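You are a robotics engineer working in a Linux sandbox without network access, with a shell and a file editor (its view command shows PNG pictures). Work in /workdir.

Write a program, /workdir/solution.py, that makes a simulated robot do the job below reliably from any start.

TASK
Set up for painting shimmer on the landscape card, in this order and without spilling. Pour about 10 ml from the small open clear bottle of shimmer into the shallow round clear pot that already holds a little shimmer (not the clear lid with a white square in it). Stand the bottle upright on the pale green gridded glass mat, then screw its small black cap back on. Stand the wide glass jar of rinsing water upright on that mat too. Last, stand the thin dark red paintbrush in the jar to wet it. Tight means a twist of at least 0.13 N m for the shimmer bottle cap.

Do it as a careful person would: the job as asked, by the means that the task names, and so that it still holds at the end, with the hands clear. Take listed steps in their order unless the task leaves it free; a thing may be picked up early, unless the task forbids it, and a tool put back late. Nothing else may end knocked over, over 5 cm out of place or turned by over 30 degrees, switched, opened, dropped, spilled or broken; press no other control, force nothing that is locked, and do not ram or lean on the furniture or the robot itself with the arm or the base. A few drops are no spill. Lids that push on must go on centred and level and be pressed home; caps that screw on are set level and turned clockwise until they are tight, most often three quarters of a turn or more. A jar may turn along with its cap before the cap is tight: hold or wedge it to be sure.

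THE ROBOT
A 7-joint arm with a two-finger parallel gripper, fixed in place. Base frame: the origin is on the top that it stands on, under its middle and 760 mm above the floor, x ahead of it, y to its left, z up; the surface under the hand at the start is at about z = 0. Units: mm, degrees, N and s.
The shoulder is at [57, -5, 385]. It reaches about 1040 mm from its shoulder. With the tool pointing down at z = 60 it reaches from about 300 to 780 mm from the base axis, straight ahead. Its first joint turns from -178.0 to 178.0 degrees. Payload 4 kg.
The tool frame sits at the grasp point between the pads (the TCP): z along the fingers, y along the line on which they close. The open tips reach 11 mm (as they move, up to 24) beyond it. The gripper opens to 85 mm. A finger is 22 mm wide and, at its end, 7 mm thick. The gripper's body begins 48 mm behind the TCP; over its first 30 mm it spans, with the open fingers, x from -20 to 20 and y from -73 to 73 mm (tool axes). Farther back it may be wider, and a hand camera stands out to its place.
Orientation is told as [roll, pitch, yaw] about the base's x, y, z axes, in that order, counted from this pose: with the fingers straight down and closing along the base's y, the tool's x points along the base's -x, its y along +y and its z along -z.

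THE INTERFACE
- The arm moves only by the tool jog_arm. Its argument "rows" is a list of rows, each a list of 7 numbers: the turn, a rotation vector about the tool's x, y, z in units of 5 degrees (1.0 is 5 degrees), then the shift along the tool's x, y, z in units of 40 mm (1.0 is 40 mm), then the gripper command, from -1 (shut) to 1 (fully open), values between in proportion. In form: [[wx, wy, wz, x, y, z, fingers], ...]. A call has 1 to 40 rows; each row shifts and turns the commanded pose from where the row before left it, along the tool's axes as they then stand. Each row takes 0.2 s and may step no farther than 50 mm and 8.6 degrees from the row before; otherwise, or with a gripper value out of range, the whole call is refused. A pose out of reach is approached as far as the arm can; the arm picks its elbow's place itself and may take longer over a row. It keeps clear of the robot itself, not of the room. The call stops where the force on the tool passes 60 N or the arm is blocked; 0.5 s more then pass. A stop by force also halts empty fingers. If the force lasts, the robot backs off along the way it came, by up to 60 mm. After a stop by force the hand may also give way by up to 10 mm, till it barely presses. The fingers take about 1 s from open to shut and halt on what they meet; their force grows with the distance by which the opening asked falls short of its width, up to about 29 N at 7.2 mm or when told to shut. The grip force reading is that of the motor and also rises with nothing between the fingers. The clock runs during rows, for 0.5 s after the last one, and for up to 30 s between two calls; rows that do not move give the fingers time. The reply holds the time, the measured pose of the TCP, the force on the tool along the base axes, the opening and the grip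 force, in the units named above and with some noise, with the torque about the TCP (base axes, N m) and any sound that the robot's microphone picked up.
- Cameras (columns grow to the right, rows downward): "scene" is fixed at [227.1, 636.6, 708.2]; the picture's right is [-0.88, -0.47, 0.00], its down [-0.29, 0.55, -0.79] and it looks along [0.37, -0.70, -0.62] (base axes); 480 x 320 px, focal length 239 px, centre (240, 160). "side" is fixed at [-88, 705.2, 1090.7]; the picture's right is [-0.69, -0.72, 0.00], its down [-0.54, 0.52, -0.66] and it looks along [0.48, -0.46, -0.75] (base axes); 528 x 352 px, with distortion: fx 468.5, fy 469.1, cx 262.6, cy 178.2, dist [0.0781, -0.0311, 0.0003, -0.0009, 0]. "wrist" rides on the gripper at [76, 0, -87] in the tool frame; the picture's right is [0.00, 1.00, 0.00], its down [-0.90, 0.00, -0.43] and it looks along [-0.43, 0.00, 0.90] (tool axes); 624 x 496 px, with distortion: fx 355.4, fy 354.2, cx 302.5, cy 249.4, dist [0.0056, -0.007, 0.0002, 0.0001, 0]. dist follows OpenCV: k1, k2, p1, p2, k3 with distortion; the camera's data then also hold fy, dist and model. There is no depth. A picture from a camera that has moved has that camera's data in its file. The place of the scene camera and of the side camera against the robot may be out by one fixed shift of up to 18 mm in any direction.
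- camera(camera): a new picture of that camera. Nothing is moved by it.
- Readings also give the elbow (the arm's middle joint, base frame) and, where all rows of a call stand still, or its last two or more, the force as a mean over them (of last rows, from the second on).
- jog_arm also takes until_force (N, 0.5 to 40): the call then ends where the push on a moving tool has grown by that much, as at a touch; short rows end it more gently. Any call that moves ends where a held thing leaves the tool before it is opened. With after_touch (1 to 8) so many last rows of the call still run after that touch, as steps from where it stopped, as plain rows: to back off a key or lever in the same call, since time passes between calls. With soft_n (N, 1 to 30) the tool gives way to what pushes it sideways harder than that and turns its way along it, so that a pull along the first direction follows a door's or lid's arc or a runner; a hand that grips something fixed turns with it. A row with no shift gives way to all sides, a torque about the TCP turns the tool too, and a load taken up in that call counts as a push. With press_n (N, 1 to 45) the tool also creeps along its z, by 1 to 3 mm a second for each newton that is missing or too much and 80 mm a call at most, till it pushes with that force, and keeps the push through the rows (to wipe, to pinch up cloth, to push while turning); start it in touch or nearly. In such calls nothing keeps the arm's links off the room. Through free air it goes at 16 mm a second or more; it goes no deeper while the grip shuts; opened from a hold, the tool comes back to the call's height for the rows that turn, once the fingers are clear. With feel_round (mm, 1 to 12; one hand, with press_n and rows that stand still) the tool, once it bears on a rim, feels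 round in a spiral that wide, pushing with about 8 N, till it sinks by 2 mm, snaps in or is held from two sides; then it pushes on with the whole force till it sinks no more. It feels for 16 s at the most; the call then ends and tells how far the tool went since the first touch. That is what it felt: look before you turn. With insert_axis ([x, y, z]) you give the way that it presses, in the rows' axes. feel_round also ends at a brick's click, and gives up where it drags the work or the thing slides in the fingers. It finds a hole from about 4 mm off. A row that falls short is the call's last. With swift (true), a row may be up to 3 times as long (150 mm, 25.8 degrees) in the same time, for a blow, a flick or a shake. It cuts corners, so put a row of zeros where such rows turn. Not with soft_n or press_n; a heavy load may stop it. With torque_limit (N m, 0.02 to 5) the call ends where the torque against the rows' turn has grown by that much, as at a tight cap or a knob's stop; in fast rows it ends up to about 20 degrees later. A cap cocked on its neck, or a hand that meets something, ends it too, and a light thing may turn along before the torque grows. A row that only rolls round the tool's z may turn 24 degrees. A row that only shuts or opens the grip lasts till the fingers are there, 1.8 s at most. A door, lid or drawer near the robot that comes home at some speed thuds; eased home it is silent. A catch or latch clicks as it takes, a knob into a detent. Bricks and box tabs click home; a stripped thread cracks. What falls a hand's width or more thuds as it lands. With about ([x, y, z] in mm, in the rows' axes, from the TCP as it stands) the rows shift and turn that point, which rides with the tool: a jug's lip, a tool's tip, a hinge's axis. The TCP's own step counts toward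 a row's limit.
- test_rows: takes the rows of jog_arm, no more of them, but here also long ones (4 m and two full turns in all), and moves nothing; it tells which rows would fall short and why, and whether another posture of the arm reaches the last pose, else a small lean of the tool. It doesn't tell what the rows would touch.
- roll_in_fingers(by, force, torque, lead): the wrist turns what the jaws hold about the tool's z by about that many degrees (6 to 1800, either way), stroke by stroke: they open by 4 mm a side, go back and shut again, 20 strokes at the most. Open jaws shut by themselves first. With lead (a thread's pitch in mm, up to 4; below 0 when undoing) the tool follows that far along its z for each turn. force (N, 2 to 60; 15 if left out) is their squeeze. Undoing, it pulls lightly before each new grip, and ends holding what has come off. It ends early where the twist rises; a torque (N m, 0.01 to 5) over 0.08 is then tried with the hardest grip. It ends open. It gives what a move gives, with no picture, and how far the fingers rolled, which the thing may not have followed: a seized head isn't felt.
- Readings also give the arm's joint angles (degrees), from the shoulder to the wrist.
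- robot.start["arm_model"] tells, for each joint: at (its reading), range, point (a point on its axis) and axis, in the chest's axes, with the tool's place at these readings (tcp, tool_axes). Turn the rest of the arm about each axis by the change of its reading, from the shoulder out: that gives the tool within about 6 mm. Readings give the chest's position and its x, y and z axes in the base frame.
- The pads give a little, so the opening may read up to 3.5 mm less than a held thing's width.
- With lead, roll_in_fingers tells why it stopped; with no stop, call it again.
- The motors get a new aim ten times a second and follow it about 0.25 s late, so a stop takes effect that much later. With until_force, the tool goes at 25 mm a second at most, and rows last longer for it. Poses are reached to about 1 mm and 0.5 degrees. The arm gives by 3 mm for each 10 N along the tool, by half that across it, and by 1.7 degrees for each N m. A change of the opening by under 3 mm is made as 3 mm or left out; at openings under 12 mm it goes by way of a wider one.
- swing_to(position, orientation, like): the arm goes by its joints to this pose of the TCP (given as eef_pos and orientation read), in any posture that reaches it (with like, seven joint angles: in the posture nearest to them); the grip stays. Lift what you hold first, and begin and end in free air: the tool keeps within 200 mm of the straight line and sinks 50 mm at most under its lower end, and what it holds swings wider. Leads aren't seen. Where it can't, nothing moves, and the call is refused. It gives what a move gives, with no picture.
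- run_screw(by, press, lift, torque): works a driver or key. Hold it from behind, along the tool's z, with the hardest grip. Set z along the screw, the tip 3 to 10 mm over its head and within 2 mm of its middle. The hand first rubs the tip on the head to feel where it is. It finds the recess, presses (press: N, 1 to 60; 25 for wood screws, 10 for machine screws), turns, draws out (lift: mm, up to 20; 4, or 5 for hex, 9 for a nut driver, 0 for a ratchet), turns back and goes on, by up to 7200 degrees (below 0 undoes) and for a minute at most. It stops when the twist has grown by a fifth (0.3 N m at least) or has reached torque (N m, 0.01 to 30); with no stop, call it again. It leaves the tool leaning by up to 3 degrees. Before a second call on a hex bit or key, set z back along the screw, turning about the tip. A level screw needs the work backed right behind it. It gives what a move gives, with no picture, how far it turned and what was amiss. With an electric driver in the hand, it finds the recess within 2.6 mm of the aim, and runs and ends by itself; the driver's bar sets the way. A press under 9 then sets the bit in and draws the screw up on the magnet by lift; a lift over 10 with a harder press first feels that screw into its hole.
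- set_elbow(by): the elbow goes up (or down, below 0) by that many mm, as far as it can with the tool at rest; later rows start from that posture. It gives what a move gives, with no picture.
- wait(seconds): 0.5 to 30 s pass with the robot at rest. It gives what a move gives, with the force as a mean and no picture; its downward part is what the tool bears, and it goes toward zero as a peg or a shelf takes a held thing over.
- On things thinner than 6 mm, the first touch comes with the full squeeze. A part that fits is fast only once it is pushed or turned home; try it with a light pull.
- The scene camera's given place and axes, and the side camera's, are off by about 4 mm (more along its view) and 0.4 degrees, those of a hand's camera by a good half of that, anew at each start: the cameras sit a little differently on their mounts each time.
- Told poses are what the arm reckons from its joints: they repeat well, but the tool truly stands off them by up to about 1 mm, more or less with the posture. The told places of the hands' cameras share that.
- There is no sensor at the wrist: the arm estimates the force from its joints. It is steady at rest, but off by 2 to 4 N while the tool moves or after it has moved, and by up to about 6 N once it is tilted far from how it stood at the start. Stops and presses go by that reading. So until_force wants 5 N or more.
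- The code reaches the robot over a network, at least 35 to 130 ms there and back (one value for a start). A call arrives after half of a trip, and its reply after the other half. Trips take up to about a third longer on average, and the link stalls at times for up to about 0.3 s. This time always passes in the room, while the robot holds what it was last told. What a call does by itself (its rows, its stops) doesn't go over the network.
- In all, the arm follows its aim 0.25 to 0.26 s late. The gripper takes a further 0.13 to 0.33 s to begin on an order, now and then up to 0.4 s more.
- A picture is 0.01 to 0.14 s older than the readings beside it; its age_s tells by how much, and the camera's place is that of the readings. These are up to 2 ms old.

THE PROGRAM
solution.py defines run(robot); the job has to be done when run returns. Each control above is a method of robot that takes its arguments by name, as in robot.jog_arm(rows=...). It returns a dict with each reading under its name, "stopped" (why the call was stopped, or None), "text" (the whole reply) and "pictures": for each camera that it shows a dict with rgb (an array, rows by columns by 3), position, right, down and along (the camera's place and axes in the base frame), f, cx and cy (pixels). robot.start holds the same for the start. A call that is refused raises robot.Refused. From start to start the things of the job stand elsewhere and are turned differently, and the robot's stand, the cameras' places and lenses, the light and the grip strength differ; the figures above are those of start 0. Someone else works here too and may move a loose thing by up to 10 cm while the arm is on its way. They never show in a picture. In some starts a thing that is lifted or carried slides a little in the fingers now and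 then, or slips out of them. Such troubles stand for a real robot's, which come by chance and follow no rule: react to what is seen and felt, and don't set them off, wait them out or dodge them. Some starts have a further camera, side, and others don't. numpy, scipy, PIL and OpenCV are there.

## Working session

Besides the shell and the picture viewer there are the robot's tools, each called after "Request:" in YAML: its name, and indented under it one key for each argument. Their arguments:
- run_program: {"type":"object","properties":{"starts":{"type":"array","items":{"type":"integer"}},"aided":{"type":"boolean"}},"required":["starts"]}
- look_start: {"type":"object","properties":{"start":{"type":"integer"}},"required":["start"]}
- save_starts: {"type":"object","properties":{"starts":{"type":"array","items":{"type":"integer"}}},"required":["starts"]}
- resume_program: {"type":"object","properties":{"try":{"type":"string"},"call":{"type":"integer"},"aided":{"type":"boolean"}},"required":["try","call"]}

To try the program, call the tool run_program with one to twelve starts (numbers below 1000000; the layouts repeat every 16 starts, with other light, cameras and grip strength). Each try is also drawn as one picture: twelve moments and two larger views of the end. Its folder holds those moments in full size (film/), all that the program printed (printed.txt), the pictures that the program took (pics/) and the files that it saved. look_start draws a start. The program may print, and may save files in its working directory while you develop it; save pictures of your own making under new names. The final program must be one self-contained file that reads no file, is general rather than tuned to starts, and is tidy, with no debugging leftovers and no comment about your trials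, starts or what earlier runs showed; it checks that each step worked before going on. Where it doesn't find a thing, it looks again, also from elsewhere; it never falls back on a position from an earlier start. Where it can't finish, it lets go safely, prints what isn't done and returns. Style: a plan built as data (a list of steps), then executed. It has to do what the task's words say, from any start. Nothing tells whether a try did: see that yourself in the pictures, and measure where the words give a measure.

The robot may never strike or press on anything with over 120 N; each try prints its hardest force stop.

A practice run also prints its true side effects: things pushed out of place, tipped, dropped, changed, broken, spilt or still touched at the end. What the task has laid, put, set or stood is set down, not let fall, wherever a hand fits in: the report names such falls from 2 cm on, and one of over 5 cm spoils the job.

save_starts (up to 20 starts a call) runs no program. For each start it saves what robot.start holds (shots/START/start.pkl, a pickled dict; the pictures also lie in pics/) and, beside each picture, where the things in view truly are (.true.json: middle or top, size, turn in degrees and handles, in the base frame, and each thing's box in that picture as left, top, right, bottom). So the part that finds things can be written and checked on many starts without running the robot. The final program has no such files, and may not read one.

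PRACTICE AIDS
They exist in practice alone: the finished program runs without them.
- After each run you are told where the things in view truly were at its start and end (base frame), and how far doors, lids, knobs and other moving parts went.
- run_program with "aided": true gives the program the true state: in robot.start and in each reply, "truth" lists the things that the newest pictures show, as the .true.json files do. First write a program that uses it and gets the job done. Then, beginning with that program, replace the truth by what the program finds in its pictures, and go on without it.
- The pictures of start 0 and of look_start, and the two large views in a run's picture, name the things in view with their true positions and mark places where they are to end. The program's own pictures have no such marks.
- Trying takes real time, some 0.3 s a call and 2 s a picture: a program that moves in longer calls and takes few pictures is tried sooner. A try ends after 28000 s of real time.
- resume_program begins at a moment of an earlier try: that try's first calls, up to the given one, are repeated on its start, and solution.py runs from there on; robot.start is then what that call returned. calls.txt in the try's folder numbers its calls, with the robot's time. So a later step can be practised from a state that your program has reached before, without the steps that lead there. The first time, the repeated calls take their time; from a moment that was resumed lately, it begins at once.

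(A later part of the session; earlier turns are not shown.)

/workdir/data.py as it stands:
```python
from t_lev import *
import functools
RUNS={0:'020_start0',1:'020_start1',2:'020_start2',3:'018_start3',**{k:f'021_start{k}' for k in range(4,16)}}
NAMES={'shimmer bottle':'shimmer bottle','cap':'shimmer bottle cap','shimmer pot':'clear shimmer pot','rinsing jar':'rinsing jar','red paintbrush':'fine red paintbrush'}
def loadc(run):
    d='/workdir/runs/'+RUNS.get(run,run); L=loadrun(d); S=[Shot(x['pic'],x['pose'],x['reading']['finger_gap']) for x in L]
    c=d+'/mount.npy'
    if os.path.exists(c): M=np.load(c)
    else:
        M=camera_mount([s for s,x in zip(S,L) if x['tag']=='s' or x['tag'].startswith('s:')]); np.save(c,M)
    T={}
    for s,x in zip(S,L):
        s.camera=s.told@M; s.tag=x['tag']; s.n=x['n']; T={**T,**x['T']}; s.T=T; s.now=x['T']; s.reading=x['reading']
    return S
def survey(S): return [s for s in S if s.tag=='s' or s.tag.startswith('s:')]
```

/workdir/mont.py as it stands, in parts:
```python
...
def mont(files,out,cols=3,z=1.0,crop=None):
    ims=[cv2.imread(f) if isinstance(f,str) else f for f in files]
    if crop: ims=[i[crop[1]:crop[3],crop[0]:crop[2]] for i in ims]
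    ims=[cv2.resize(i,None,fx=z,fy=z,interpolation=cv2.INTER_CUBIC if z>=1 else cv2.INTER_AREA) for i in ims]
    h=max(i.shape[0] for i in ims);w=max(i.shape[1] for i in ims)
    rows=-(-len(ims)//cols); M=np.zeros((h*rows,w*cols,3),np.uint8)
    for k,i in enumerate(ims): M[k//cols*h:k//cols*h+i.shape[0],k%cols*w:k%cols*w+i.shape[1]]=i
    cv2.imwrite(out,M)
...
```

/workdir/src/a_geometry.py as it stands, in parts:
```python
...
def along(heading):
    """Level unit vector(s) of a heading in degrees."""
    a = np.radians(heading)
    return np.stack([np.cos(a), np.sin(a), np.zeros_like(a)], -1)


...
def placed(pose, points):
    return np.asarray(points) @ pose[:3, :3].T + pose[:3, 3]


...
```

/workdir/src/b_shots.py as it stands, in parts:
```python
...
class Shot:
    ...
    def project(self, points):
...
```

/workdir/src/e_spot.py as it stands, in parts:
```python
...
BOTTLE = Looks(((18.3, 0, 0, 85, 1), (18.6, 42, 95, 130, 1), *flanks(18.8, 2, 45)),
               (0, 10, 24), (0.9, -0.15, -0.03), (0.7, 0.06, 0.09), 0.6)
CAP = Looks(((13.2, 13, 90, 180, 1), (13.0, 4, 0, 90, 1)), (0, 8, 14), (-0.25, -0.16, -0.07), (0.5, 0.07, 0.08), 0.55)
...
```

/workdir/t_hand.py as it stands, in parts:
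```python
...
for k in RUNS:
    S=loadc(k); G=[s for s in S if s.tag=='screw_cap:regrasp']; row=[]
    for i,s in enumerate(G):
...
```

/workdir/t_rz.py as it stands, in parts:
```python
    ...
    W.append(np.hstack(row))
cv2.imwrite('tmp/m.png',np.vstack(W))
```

```bash
cd /workdir && sed -i 's/(0.7, 0.06, 0.09), 0.6)/(0.7, 0.06, 0.09), 0.62)/' src/e_spot.py && python - <<'EOF'
from data import *
ims=[]
for k in (4,8,10,11,14):
    G=[s for s in loadc(k) if s.tag=='screw_cap:regrasp']
    for s in G[:2]:
        t=s.T[NAMES['cap']]; c=np.array(t['centre'])-7*UP; z=3
        im=cv2.resize((255*(s.rgb[300:480,215:395,::-1]/255.)**.7).astype(np.uint8),None,fx=2,fy=2,interpolation=cv2.INTER_CUBIC)
        m=cv2.resize(s.clear[300:480,215:395],None,fx=2,fy=2,interpolation=0); im[...,0][m==0]=140
        for zz in (0,14):
            for p in s.project(c+zz*UP+13*along(np.arange(0,360,10.))): cv2.circle(im,(int((p[0]-215)*2+1),int((p[1]-300)*2+1)),1,(0,0,255),-1)
        cv2.putText(im,f"{k} {s.n} tilt {t['tilt']} {placed(np.linalg.inv(s.tool),c).round(1)}",(4,14),0,.5,(0,255,255)); ims.append(im)
mont(ims,'tmp/m.png',5)
EOF
```

```text
(no output)
```

View /workdir/tmp/m.png

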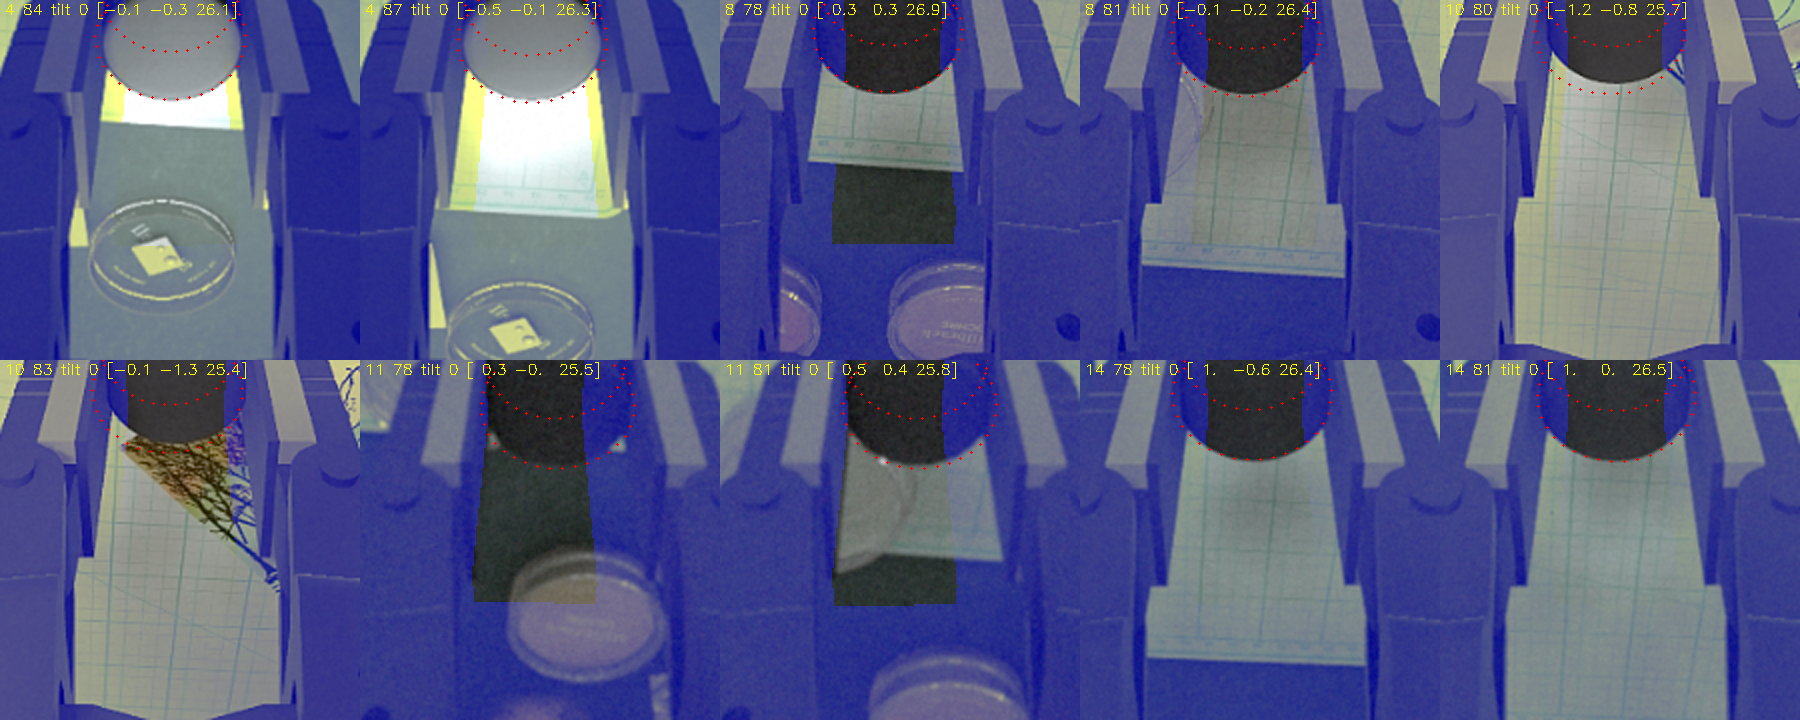

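```bash
cd /workdir; wc -l src/*.py *.py; cat src/0_head.py src/a_geometry.py
```

```text
    10 src/0_head.py
   327 src/a_geometry.py
   189 src/b_shots.py
   128 src/c_desk.py
   100 src/d_pilot.py
   165 src/e_spot.py
   249 src/f_job.py
   169 src/g_steps.py
    53 aided.py
    26 cam0.py
    15 data.py
    67 dev.py
    24 exp1.py
     3 fake.py
    36 kin0.py
    50 lib0.py
    12 mont.py
     4 solution.py
    23 t_bundle.py
    43 t_cal.py
     8 t_cap.py
    11 t_col.py
     7 t_comp.py
    10 t_crops.py
    10 t_crops2.py
    30 t_desk.py
    14 t_err.py
    14 t_hand.py
    21 t_jar.py
    25 t_jar2.py
    26 t_lamp.py
    28 t_lev.py
     8 t_mount.py
    21 t_plate.py
    31 t_rz.py
    27 t_spot.py
    20 t_swing.py
    14 t_swing2.py
     8 truthlib.py
  2026 total
import functools
import itertools
from dataclasses import dataclass

import cv2
import numpy as np
from scipy import ndimage, optimize
from scipy.spatial.transform import Rotation


# ---------------------------------------------------------------- geometry

UP = np.array([0.0, 0.0, 1.0])
FINGERS_DOWN = np.diag([-1.0, 1.0, -1.0])


class Trouble(Exception):
    """A step cannot be finished."""


class Setback(Trouble):
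    """Something went amiss that a fresh attempt at the step may mend."""


def unit(v):
    return v / np.linalg.norm(v, axis=-1, keepdims=True)


def turn(vector):
    """Rotation matrix of a rotation vector in degrees."""
    return Rotation.from_rotvec(vector, degrees=True).as_matrix()


def along(heading):
    """Level unit vector(s) of a heading in degrees."""
    a = np.radians(heading)
    return np.stack([np.cos(a), np.sin(a), np.zeros_like(a)], -1)


def heading_of(v):
    return np.degrees(np.arctan2(v[1], v[0]))


def wrap(angle):
    return (angle + 180.0) % 360.0 - 180.0


def at_height(point, z):
    return np.array([point[0], point[1], z], float)


def apart(a, b):
    """Level distance between points."""
    return np.linalg.norm(np.asarray(a)[..., :2] - np.asarray(b)[..., :2], axis=-1)


def frame(origin, axes=np.eye(3)):
    pose = np.eye(4)
    pose[:3, :3], pose[:3, 3] = axes, origin
    return pose


def shifted(pose, shift):
    return frame(pose[:3, 3] + shift, pose[:3, :3])


def backed(pose, distance):
    """The pose drawn back along the fingers."""
    return shifted(pose, -distance * pose[:3, 2])


def raised(pose, z):
    """The pose lifted to at least this height."""
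    return shifted(pose, max(0.0, z - pose[2, 3]) * UP)


def placed(pose, points):
    return np.asarray(points) @ pose[:3, :3].T + pose[:3, 3]


def hand_pose(point, heading, lean=0.0):
    """Fingers lean from straight down towards the heading; the camera is on the heading's side."""
    ahead, a = along(heading), np.radians(lean)
    z = ahead * np.sin(a) - UP * np.cos(a)
    x = ahead * np.cos(a) + UP * np.sin(a)
    return frame(point, np.column_stack([x, np.cross(z, x), z]))


def change(start, stop):
    """The shift, and the rotation vector in degrees, from one pose to another."""
    spin = Rotation.from_matrix(stop[:3, :3] @ start[:3, :3].T).as_rotvec(degrees=True)
    return np.array([stop[:3, 3] - start[:3, 3], spin])


def between(start, stop, parts):
    """The pose(s) so far along from one pose to another."""
    shift, spin = change(start, stop)
    parts = np.asarray(parts)[..., None]
    poses = np.zeros(parts.shape[:-1] + (4, 4)) + np.eye(4)
    poses[..., :3, :3], poses[..., :3, 3] = turn(parts * spin) @ start[:3, :3], start[:3, 3] + parts * shift
    return poses


def route(start, stops, step=40.0, swivel=8.0):
    """Evenly spaced poses from start (left out) through the stops."""
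    legs = []
    for begin, end in zip([start, *stops], stops):
        distance, angle = np.linalg.norm(change(begin, end), axis=1)
        count = max(1, int(np.ceil(max(distance / step, angle / swivel))))
        legs.append(between(begin, end, np.arange(1, count + 1) / count))
    return np.concatenate(legs)


def fingertip(gap):
    """How far the tips reach beyond the TCP at this opening."""
    return float(np.interp(gap, [0, 20, 37, 60, 72, 85], [24, 24, 22.5, 19, 16, 11]))


def hand_boxes(gap):
    """The hand as boxes (x, y and z ranges) in the tool frame; the first four are the fingers."""
    tip, half = fingertip(gap), gap / 2
    boxes = [[(-11, 11), sorted((s * half, s * (half + 13))), (tip - 38, tip)] for s in (-1, 1)]
    boxes += [[(-16, 16), sorted((s * half, s * (half + 31))), (tip - 62, tip - 38)] for s in (-1, 1)]
    wide = 61 + 0.15 * gap
    return np.array(boxes + [
        [(-20, 20), (-wide, wide), (-100, -48)],
        [(-36, 36), (-36, 36), (-320, -100)],
        [(-57, -33), (-17, 17), (-123, -85)],
        [(36, 98), (-15, 15), (-125, -84)],
        [(35, 81), (-48, 48), (-169, -139)],
    ], float)


@functools.lru_cache(maxsize=None)
def hand_points(gap):
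    """Points on the surface of the hand, in the tool frame."""
    points = []
    for box in hand_boxes(gap):
        spacing = 7 if box[2, 1] > -80 else 16
        ticks = [np.linspace(lo, hi, int((hi - lo) // spacing) + 2) for lo, hi in box]
        grid = np.stack(np.meshgrid(*ticks), -1).reshape(-1, 3)
        points.append(grid[((grid == box[:, 0]) | (grid == box[:, 1])).any(1)])
    return np.concatenate(points)


# ---------------------------------------------------------------- the arm

JOINT_STIFFNESS, LINK_RADIUS, CEILING = 1e6, 55.0, 510.0


class Chain:
    """Kinematics for many postures at once. Like the arm, it follows a path with the least joint motion."""

    def __init__(self, start):
        model = start["arm_model"]
        chest = frame(start["chest position"], np.array(start["chest axes"]).T)
        self.zero = np.array(model["at"])
        self.limits = np.array(model["range"])
        self.points = placed(chest, model["point"])
        self.axes = unit(np.array(model["axis"]) @ chest[:3, :3].T)
        self.tool = chest @ frame(model["tcp"], np.array(model["tool_axes"]).T)
        self.foot = at_height(self.points[0], 0.0)
        self.lane = None

    def headroom(self, points):
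        """Room above these points. Off the lane that leads from the robot to its work, a lamp may hang low."""
        if self.lane is None:
            return np.full(points.shape[:-1], np.inf)
        nearest = self.foot + np.clip((points - self.foot) @ self.lane / (self.lane @ self.lane), 0, 1)[..., None] * self.lane
        return CEILING + 2 * np.maximum(380 - apart(points, nearest), 0) - points[..., 2]

    def forward(self, q):
        """Tool axes, TCP, and each joint's point and axis."""
        angles = np.radians(q - self.zero)
        spin, shift = np.tile(np.eye(3), (len(q), 1, 1)), np.zeros((len(q), 3))
        points, axes = [], []
        for point, axis, a in zip(self.points, self.axes, angles.T[:, :, None, None]):
            points.append(spin @ point + shift)
            axes.append(spin @ axis)
            cross = np.cross(np.eye(3), axis)
            spin = spin @ (np.eye(3) + np.sin(a) * cross + (1 - np.cos(a)) * (cross @ cross))
            shift = points[-1] - spin @ point
        return spin @ self.tool[:3, :3], spin @ self.tool[:3, 3] + shift, np.stack(points, 1), np.stack(axes, 1)

    def step(self, q, goal):
        """One Newton step towards the goal: new postures, the miss before it in mm, and the joints' points."""
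        spin, tcp, points, axes = self.forward(q)
        twist = Rotation.from_matrix(goal[:3, :3] @ spin.transpose(0, 2, 1)).as_rotvec()
        error = np.hstack([goal[:3, 3] - tcp, 300 * twist])
        jac = np.concatenate([np.cross(axes, tcp[:, None] - points), 300 * axes], 2)
        move = jac @ np.linalg.solve(jac.transpose(0, 2, 1) @ jac + 25 * np.eye(6), error[..., None])
        move = np.degrees(move[..., 0])
        move *= np.minimum(1, 30 / (np.abs(move).max(1, keepdims=True) + 1e-9))
        return q + move, np.linalg.norm(error, axis=1), points

    def give(self, q):
        """The shift and the rotation vector (degrees) by which the tool yields to a newton from below."""
        _, tcp, points, axes = self.forward(q[None])
        levers = np.cross(axes[0], tcp[0] - points[0])
        angles = levers[:, 2] / JOINT_STIFFNESS
        return np.array([angles @ levers, np.degrees(angles @ axes[0])])

    def room(self, q, points):
        """Degrees to spare before a joint's end, a singular posture, or a forearm that is too low or too high."""
        ends = (np.minimum(q - self.limits[:, 0], self.limits[:, 1] - q) * [1, 1, 1, 2.5, 1, 1, 1]).min(1)
        forearm = np.linspace(points[:, 3], points[:, 5], 4)
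        height = np.minimum(points[:, 3, 2] - 230, self.headroom(forearm).min(0) - LINK_RADIUS + 30)
        return np.min([ends, np.abs(q[:, 5]) - 12, q[:, 3] - 10, q[:, 1] - 2, height / 4], 0)

    def postures(self, pose):
        """Postures that reach the pose, with the elbow swung to either side and the wrist either way round."""
        bearing = heading_of(pose[:3, 3] - self.foot)
        q = np.array([[bearing + 0.42 * swing, 35 + 0.3 * abs(swing), swing, 85, 0, 60, 0]
                      for swing in np.arange(-105.0, 106.0, 15.0)])
        spin, _, _, axes = self.forward(q)
        forearm, want = -axes[:, 4], pose[:3, 2]
        hinge = np.cross(forearm, want)
        q[:, 4] += np.degrees(np.arctan2((np.cross(axes[:, 5], hinge) * axes[:, 4]).sum(1), (axes[:, 5] * hinge).sum(1)))
        q[:, 5] = np.degrees(np.arccos(np.clip(forearm @ want, -1, 1)))
        spin, _, _, axes = self.forward(q)
        q[:, 6] += np.degrees(np.arctan2((np.cross(spin[:, :, 0], pose[:3, 0]) * axes[:, 6]).sum(1), spin[:, :, 0] @ pose[:3, 0]))
        for _ in range(14):
            q, miss, _ = self.step(q, pose)
        q = q[miss < 1]
        return wrap(np.vstack([q, q * [1, 1, 1, 1, 1, -1, 1] + [0, 0, 0, 0, 180, 0, 180]]))

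    def follow(self, q, path, need=0.0):
        """Where each posture ends up along the path, and the least room that it has on the way."""
        q, room = np.array(q, float), np.full(len(q), np.inf)
        for goal in path:
            live = room > need
            if not live.any():
                break
            near, _, _ = self.step(q[live], goal)
            near, miss, points = self.step(near, goal)
            smooth = (miss < 15) & (np.abs(near - q[live]).max(1) < 30)
            room[live] = np.minimum(room[live], np.where(smooth, self.room(near, points), -90))
            q[live] = near
        return q, room


class Arm:
    """The robot's controls, in terms of tool poses in the base frame. Rows count from `aim`, the commanded pose."""

    def __init__(self, robot):
        self.robot = robot
        self.reading = robot.start
        self.chain = Chain(robot.start)
        self.opening = robot.start["finger_gap"]
        self.aim, self.bearing_down = self.pose, 0.0

    @property
    def pose(self):
        axes = Rotation.from_euler("xyz", self.reading["orientation"], degrees=True).as_matrix()
        return frame(self.reading["eef_pos"], axes @ FINGERS_DOWN)

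    @property
    def joints(self):
        return np.array(self.reading["joint angles"])

    @property
    def gap(self):
        return self.reading["finger_gap"]

    @property
    def fingers(self):
        return float(np.clip(self.opening / 42.5 - 1, -1, 1))

    def rows(self, path):
        rows, last = [], self.aim
        for pose in path:
            shift, spin = change(last, pose) @ last[:3, :3]
            rows.append([*(spin / 5).tolist(), *(shift / 40).tolist(), self.fingers])
            last = pose
        return rows

    def jog(self, path, **options):
        """Runs a path; gives the reason if it was stopped."""
        for first in range(0, len(path), 40):
            part = path[first:first + 40]
            self.reading = self.robot.jog_arm(rows=self.rows(part), **options)
            arrived = not self.reading["stopped"] and self.off(part[-1])[0] < 4 and self.off(part[-1])[1] < 3
            self.aim = between(part[-1], self.pose, 0.25) if arrived else self.pose
            if not arrived:
                break
        return self.reading["stopped"]

    def off(self, pose):
        """Distance and angle from the tool to a pose."""
        return np.linalg.norm(change(self.pose, pose), axis=1)

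    def move(self, *stops, step=40.0, swivel=8.0):
        """Moves through free air and checks that the tool arrived."""
        stopped = self.jog(route(self.aim, stops, step, swivel))
        distance, angle = self.off(stops[-1])
        if stopped or distance > 6 or angle > 4:
            raise Setback(f"the arm did not get through ({stopped or 'out of reach'})")

    def settle(self, pose):
        """Trims the last fraction of a millimetre."""
        for _ in range(3):
            distance, angle = self.off(pose)
            if distance < 0.45 and angle < 0.5:
                break
            self.move(pose)

    def feel(self, pose, force=6.0):
        """Goes slowly towards a pose; tells whether it met something on the way."""
        return bool(self.jog(route(self.aim, [pose], 3.0), until_force=force))

    def press(self, force, twist=0.0, rate=6.0):
        """Bears down with a force, making up for the arm's sideways give, and then twists clockwise."""
        shift, spin = (self.bearing_down - force) * self.chain.give(self.joints) * [1, 1, 0] @ self.pose[:3, :3]
        fingers, strokes = self.fingers, int(np.ceil(twist / rate))
        rows = 2 * [[*(spin / 10).tolist(), *(shift / 80).tolist(), fingers]] + 4 * [[0, 0, 0, 0, 0, 0, fingers]]
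        rows += strokes * [[0, 0, twist / max(strokes, 1) / 5, 0, 0, 0, fingers]]
        self.reading = self.robot.jog_arm(rows=rows, press_n=force)
        self.aim, self.bearing_down = self.pose, force
        return self.reading["stopped"]

    def swing(self, pose, posture):
        """Changes to another posture; tells whether the robot found a way."""
        angles = Rotation.from_matrix(pose[:3, :3] @ FINGERS_DOWN).as_euler("xyz", degrees=True)
        try:
            self.reading = self.robot.swing_to(position=pose[:3, 3].tolist(), orientation=angles.tolist(),
                                               like=posture.tolist())
        except self.robot.Refused:
            return False
        self.aim = between(pose, self.pose, 0.5) if self.off(pose)[0] < 4 else self.pose
        return True

    def grip(self, opening):
        self.opening = opening
        self.jog([self.aim])

    def wait(self, seconds):
        self.reading = self.robot.wait(seconds=seconds)
```

```bash
cd /workdir; cat src/b_shots.py src/c_desk.py
```

```text
# ---------------------------------------------------------------- pictures

MAT_SIDE, MAT_TOP = 356.0, 5.0
LENS = np.array([76.0, 0.0, -87.0])
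LENS_TILT = 25.4


def lattice(centre, half, cell, z=0.0):
    """A level square grid of points; rows run along y and columns along x."""
    ticks = cell * np.arange(-round(half / cell), round(half / cell) + 1)
    x, y = np.meshgrid(centre[0] + ticks, centre[1] + ticks)
    return np.dstack([x, y, np.full_like(x, z)])


def blurred(image, sigma):
    return cv2.GaussianBlur(np.asarray(image, np.float32), (0, 0), sigma)


def disc(radius):
    return cv2.getStructuringElement(cv2.MORPH_ELLIPSE, (2 * round(radius) + 1,) * 2)


class Shot:
    """A picture with its camera. `tones` holds log brightness, green over red, and green over blue."""

    def __init__(self, picture, tool=None, gap=None):
        self.rgb = np.ascontiguousarray(picture["rgb"])
        self.told = frame(picture["position"], np.column_stack([picture[k] for k in ("right", "down", "along")]))
        if tool is not None:
            self.told[:3, 3] = placed(tool, LENS)
        self.camera, self.tool = self.told, tool
        self.focal = np.array([picture["f"], picture.get("fy", picture["f"])])
        self.middle = np.array([picture["cx"], picture["cy"]])
        self.dist = np.array(picture.get("dist", np.zeros(5)), float)
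        red, green, blue = np.log(self.rgb.astype(np.float32) + 6).transpose(2, 0, 1)
        self.tones = np.dstack([(red + green + blue) / 3, green - red, green - blue])
        self.clear = np.ones(self.rgb.shape[:2], np.uint8)
        if tool is not None:
            for box in hand_boxes(gap)[:5]:
                self.hide(placed(tool, np.stack(np.meshgrid(*(box + [-3, 3])), -1).reshape(-1, 3)))

    @property
    def eye(self):
        return self.camera[:3, 3]

    def hide(self, points):
        """Leaves out the part of the picture that these points enclose."""
        seen = (points - self.eye) @ self.camera[:3, :3]
        pixels = seen[:, :2] / np.maximum(seen[:, 2:], 2.0) * self.focal + self.middle
        cv2.fillConvexPoly(self.clear, cv2.convexHull(pixels.astype(np.int32)), 0)

    def sight(self, pixel):
        """The line of sight through a pixel, in the camera's axes."""
        bent = (np.asarray(pixel) - self.middle) / self.focal
        return unit(np.r_[cv2.undistortPoints(bent.reshape(1, 1, 2), np.eye(3), self.dist).ravel(), 1.0])

    def project(self, points):
        seen = (points - self.eye) @ self.camera[:3, :3]
        x, y = np.moveaxis(seen[..., :2] / np.maximum(seen[..., 2:], 1e-3), -1, 0)
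        rr = np.minimum(x * x + y * y, 3.0)
        k1, k2, p1, p2, k3 = self.dist
        gain = 1 + rr * (k1 + rr * (k2 + rr * k3))
        bent = np.stack([x * gain + 2 * p1 * x * y + p2 * (rr + 2 * x * x),
                         y * gain + 2 * p2 * x * y + p1 * (rr + 2 * y * y)], -1)
        return np.where((rr < 3.0)[..., None], bent * self.focal + self.middle, -99.0)

    def sample(self, points, image=None):
        """The tones (or another image) at a 2D array of points, and which of them are in view."""
        pixels = self.project(points).astype(np.float32)
        values = cv2.remap(self.tones if image is None else image, pixels, None, cv2.INTER_LINEAR,
                           borderMode=cv2.BORDER_REPLICATE)
        return values, cv2.remap(self.clear, pixels, None, cv2.INTER_NEAREST) > 0


@dataclass
class Mat:
    centre: np.ndarray
    heading: float

    def inside(self, points):
        """How far points lie within the mat's outline (below 0 outside)."""
        local = (np.asarray(points) - self.centre) @ turn(self.heading * UP)
        return MAT_SIDE / 2 - np.abs(local[..., :2]).max(-1)

    def floor(self, point):
        """Height of the surface under a point."""
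        return MAT_TOP if self.inside(point) > 0 else 0.0


def find_mat(shots, around, reach):
    """The pale square on the dark desk, or None."""
    cell = 5.0
    grid = lattice(around, reach, cell, MAT_TOP)
    slopes, count = np.zeros(grid.shape[:2] + (2,), np.float32), np.zeros(grid.shape[:2], np.float32)
    for shot in shots:
        tones, seen = shot.sample(grid)
        seen = cv2.erode(seen.astype(np.uint8), disc(3))
        slope = np.dstack(np.gradient(blurred(tones[..., 0], 2.0))[::-1])
        slopes += seen[..., None] * slope / (np.linalg.norm(slope, axis=2, keepdims=True) + 0.06)
        count += seen
    slopes /= np.maximum(count, 1)[..., None]
    half = int(0.72 * MAT_SIDE / cell)
    run = np.linspace(-0.45, 0.45, 64)[:, None] * MAT_SIDE
    best, found = 0.25, None
    for heading in np.arange(0.0, 90.0, 2.0):
        kernel = np.zeros((2 * half + 1, 2 * half + 1, 2), np.float32)
        for side in heading + np.arange(0, 360, 90):
            edge = np.rint((along(side) * MAT_SIDE / 2 + run * along(side + 90)) / cell).astype(int) + half
            np.add.at(kernel, (edge[:, 1], edge[:, 0]), -along(side)[:2] / (4 * len(run)))
        score = sum(cv2.filter2D(slopes[..., k], -1, kernel[..., k], borderType=cv2.BORDER_CONSTANT) for k in (0, 1))
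        if score.max() > best:
            best, found = score.max(), Mat(grid.reshape(-1, 3)[score.argmax()], heading)
    return found


def viewing_poses(target, azimuth, slant, distance):
    """The two hand poses that show the target, clear of the fingers, from this far off along this line of sight."""
    eye = target - distance * (along(azimuth) * np.sin(np.radians(slant)) - UP * np.cos(np.radians(slant)))
    poses = [hand_pose(eye, azimuth + 180, LENS_TILT / 2 - slant), hand_pose(eye, azimuth, LENS_TILT / 2 + slant)]
    return [pose @ frame(-LENS) for pose in poses]


def feature_crossings(shots):
    """A function of the camera mount's correction: by how much the sight lines to matched features miss each other."""
    sift = cv2.SIFT_create(1200, contrastThreshold=0.02, enable_precise_upscale=True)
    sights, looks = [], []
    for shot in shots:
        features, look = sift.detectAndCompute(cv2.cvtColor(shot.rgb, cv2.COLOR_RGB2GRAY), shot.clear)
        sights.append([shot.sight(feature.pt) for feature in features])
        looks.append(look)
    matches = [(i, j, sights[i][best.queryIdx], sights[j][best.trainIdx])
               for i, j in itertools.combinations([k for k, seen in enumerate(sights) if len(seen) > 1], 2)
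               if np.linalg.norm(shots[i].eye - shots[j].eye) > 60
               for best, second in cv2.BFMatcher().knnMatch(looks[i], looks[j], k=2)
               if best.distance < 0.7 * second.distance]
    if len(matches) < 30:
        return lambda mount: np.zeros(1)
    first, second, first_sight, second_sight = map(np.array, zip(*matches))
    told = np.array([shot.told for shot in shots])

    def crossings(mount):
        cameras = told @ mount
        a = np.einsum("nij,nj->ni", cameras[first, :3, :3], first_sight)
        b = np.einsum("nij,nj->ni", cameras[second, :3, :3], second_sight)
        base, normal = cameras[second, :3, 3] - cameras[first, :3, 3], np.cross(a, b)
        depth = (np.cross(base, b) * normal).sum(1) / (normal * normal).sum(1)
        return (base * unit(normal)).sum(1), cameras[first, 2, 3] + depth * a[:, 2]

    miss, height = crossings(np.eye(4))
    sound = (np.abs(miss) < 15) & (height > -20) & (height < 100)
    _, pair, counts = np.unique(first * len(shots) + second, return_inverse=True, return_counts=True)
    DEBUG.append((crossings, sound))
    return lambda mount: (crossings(mount)[0] / np.sqrt(counts[pair] + 8))[sound]


HAND_EDGES = (((-10.8, 42.55, 5.0), (-10.8, 42.55, -20.0)), ((6.0, 42.55, 10.8), (-6.0, 42.55, 10.8)),
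              ((5.0, 57.4, -16.0), (5.0, 57.4, -9.0)), ((5.0, 67.5, -31.6), (5.0, 64.5, -30.6)))


def camera_mount(shots):
    """The correction to the wrist camera's told place that suits the open hand's outline and the desk's features."""
    crossings, lens = feature_crossings(shots), shots[0]
    image = blurred(np.mean([np.minimum(shot.tones[..., 0], 4.5) for shot in shots], 0), 0.8)
    ends = np.array(HAND_EDGES)
    ends = np.concatenate([ends, ends[:, ::-1] * [1, -1, 1]])
    points = placed(lens.tool, np.linspace(ends[:, 0], ends[:, 1], 8, axis=1))

    def mount(fix):
        return frame(fix[:3], turn(fix[3:]))

    def pixels(fix):
        lens.camera = lens.told @ mount(fix)
        return lens.project(points)

    fix = np.zeros(6)
    for reach in (24, 8, 3):
        start, ticks = pixels(fix), np.arange(-reach, reach, 0.1)
        normals = unit(start[:, -1:] - start[:, :1])[..., ::-1] * [-1, 1]
        lines = (start[:, :, None] + ticks[:, None] * normals[:, :, None]).reshape(-1, len(ticks), 2).astype(np.float32)
        slope = ndimage.gaussian_filter1d(cv2.remap(image, lines, None, cv2.INTER_LINEAR, borderMode=cv2.BORDER_REPLICATE), 6, order=1)
        offsets, sharp = ticks[slope.argmax(1)].reshape(start.shape[:2]), slope.max(1) > 0.006

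        def misses(fix):
            outline = ((pixels(fix) - start) * normals).sum(2) - offsets
            return np.r_[outline.ravel()[sharp], crossings(mount(fix)), fix[:3] / 2.5, fix[3:] / 0.25]

        fix = optimize.least_squares(misses, fix, loss="soft_l1").x
    DEBUG.append((((pixels(fix) - start) * normals).sum(2) - offsets, sharp, start + offsets[..., None] * normals))
    return mount(fix)
# ---------------------------------------------------------------- the desk and what stands on it

CELL = 4.0
LOW, TALLEST = 24.0, 112.0
STAND = np.array([[-115.0, -150.0, 0.0], [125.0, 220.0, 105.0]])


@dataclass(eq=False)
class Round:
    """An upright round thing of the job. `foot` is the middle of its base; `taper` lists (height, radius) pairs."""
    name: str
    radius: float
    height: float
    taper: tuple = ()
    foot: np.ndarray = None
    heading: float = 0.0

    @property
    def pose(self):
        return frame(self.foot, turn(self.heading * UP))

    def radius_at(self, z):
        return np.interp(z, *zip((0, self.radius), *self.taper))

    def shell(self, margin=0.0):
        """Points on its surface, in its own frame."""
        ring = along(np.arange(0, 360, 15.0))
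        return np.concatenate([(self.radius_at(z) + margin) * ring + z * UP for z in np.linspace(0, self.height + margin, 15)])

    def distance(self, points):
        return np.maximum(apart(points, self.foot) - self.radius, points[..., 2] - self.foot[2] - self.height)


@dataclass(eq=False)
class Brush:
    """`foot` is its middle as it lies, and `heading` leads from the bristles to the end of the handle."""
    name: str
    radius: float
    length: float
    foot: np.ndarray = None
    heading: float = 0.0

    @property
    def pose(self):
        return frame(self.foot + self.radius * UP, turn(self.heading * UP))

    def shell(self, margin=0.0):
        line = np.linspace(-1, 1, 19)[:, None] * [self.length / 2 + margin, 0, 0]
        return np.concatenate([line + [0, side * (self.radius + margin), 0] for side in (-1, 1)])

    def distance(self, points):
        local = placed(np.linalg.inv(self.pose), points)
        local[..., 0] -= np.clip(local[..., 0], -self.length / 2, self.length / 2)
        return np.linalg.norm(local, axis=-1) - self.radius


class Desk:
    """The heights of what stands on the desk, and the desk's outline, beyond which there may be a wall."""

    def __init__(self, shots, mat, base):
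        self.mat, self.base = mat, base
        self.grid = lattice(mat.centre, 680, CELL)
        self.inside = mat.inside(self.grid)
        views = [shot.sample(self.grid) for shot in shots]
        self.mat_tone, self.desk_tone = (np.median(np.concatenate([tones[seen & where] for tones, seen in views]), 0)
                                         for where in (self.inside > 15, np.abs(self.inside + 80) < 60))
        self.views = []
        self.bare, self.seen = np.zeros((2, *self.inside.shape), bool)
        self.depth = self.covered = self.heights = self.air = None

    def cell(self, points):
        return (np.asarray(points)[..., :2] - self.grid[0, 0, :2]) / CELL

    def index(self, points):
        """The rows and columns of the cells under these points."""
        return tuple(np.moveaxis(np.clip(np.rint(self.cell(points)).astype(int), 0, len(self.grid) - 1), -1, 0)[::-1])

    def lookup(self, layer, points):
        return layer[self.index(points)]

    def add(self, shot, things):
        """Notes where a picture shows the bare desk or mat, and what the things of the job hide in it."""
        tones, seen = shot.sample(self.grid, blurred(shot.tones, 1.5))
        from_desk, from_mat = tones - self.desk_tone, tones - self.mat_tone
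        desk = (np.abs(from_desk[..., 1]) < 0.06) & (np.abs(from_desk[..., 2]) < 0.07)
        mat = (from_mat[..., 1] > -0.04) & (np.abs(from_mat[..., 2]) < 0.06)
        bare = ndimage.binary_opening(np.where(self.inside > -12, mat, desk) & seen, disc(1))
        explained = np.zeros(bare.shape, np.uint8)
        for thing in things:
            shell = placed(thing.pose, thing.shell(5))
            shadow = shot.eye + (shell - shot.eye) * shot.eye[2] / (shot.eye[2] - shell[:, 2:])
            cv2.fillConvexPoly(explained, cv2.convexHull(np.rint(self.cell(shadow)).astype(np.int32)), 1)
        self.views.append((shot.eye, bare, seen & ~bare & (explained == 0)))
        self.bare |= bare
        self.seen |= seen

    def carve(self):
        """Maps the space that no picture sees through. Where it hides no bare ground, it counts as low."""
        parts, _ = ndimage.label(ndimage.binary_opening(self.bare, disc(2)) | (self.inside > -20))
        reach = (parts == parts[self.inside > 0][0]) | (apart(self.grid, self.base) < 400)
        top = cv2.fillConvexPoly(np.zeros(reach.shape, np.uint8), cv2.convexHull(np.argwhere(reach.T).astype(np.int32)), 1)
        self.depth = CELL * (ndimage.distance_transform_edt(top) - ndimage.distance_transform_edt(top == 0))
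        self.covered = ~self.bare & (self.depth > 0) & (np.any([hidden for *_, hidden in self.views], 0) | ~self.seen)
        fringe = ndimage.binary_dilation(self.covered, disc(1))
        kinds = [(bare + 2 * ndimage.binary_erosion(hidden & ~fringe, disc(1))).astype(np.uint8) for _, bare, hidden in self.views]
        levels = np.arange(0.0, TALLEST + 40, CELL)
        heights, standing = np.zeros(top.shape), self.covered.copy()
        for z in levels[levels <= TALLEST]:
            behind = []
            for (eye, _, _), kind in zip(self.views, kinds):
                scale, (x, y) = eye[2] / (eye[2] - z), self.cell(eye)
                stretch = np.array([[scale, 0, x * (1 - scale)], [0, scale, y * (1 - scale)]])
                behind.append(cv2.warpAffine(kind, stretch, kind.shape, flags=cv2.INTER_NEAREST | cv2.WARP_INVERSE_MAP))
            behind = np.array(behind)
            standing &= ~(behind == 1).any(0)
            heights[standing & ((behind == 2).any(0) | ((z <= LOW) & (self.inside < -12)))] = z
        self.heights = ndimage.grey_opening(heights, 2)
        self.air = CELL * ndimage.distance_transform_edt(self.heights[..., None] < np.maximum(levels, 1)) - CELL / 2

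    def clearance(self, points, things):
        """How near each row of points comes to the wall, the robot's stand, the clutter and the things."""
        z = points[..., 2]
        gaps = np.min([self.lookup(self.depth, points) - 4 - np.maximum(z - 60, 0) / 4,
                       np.maximum(STAND[0] - points, points - STAND[1]).max(-1), apart(points, self.base) - 110], 0)
        low = z < TALLEST + 36
        air = self.air[(*self.index(points[low]), np.maximum(z[low] / CELL, 0).astype(int))]
        gaps[low] = np.min([gaps[low], air, *(thing.distance(points[low]) for thing in things)], 0)
        return np.minimum(gaps.min(-1), 40.0)
```

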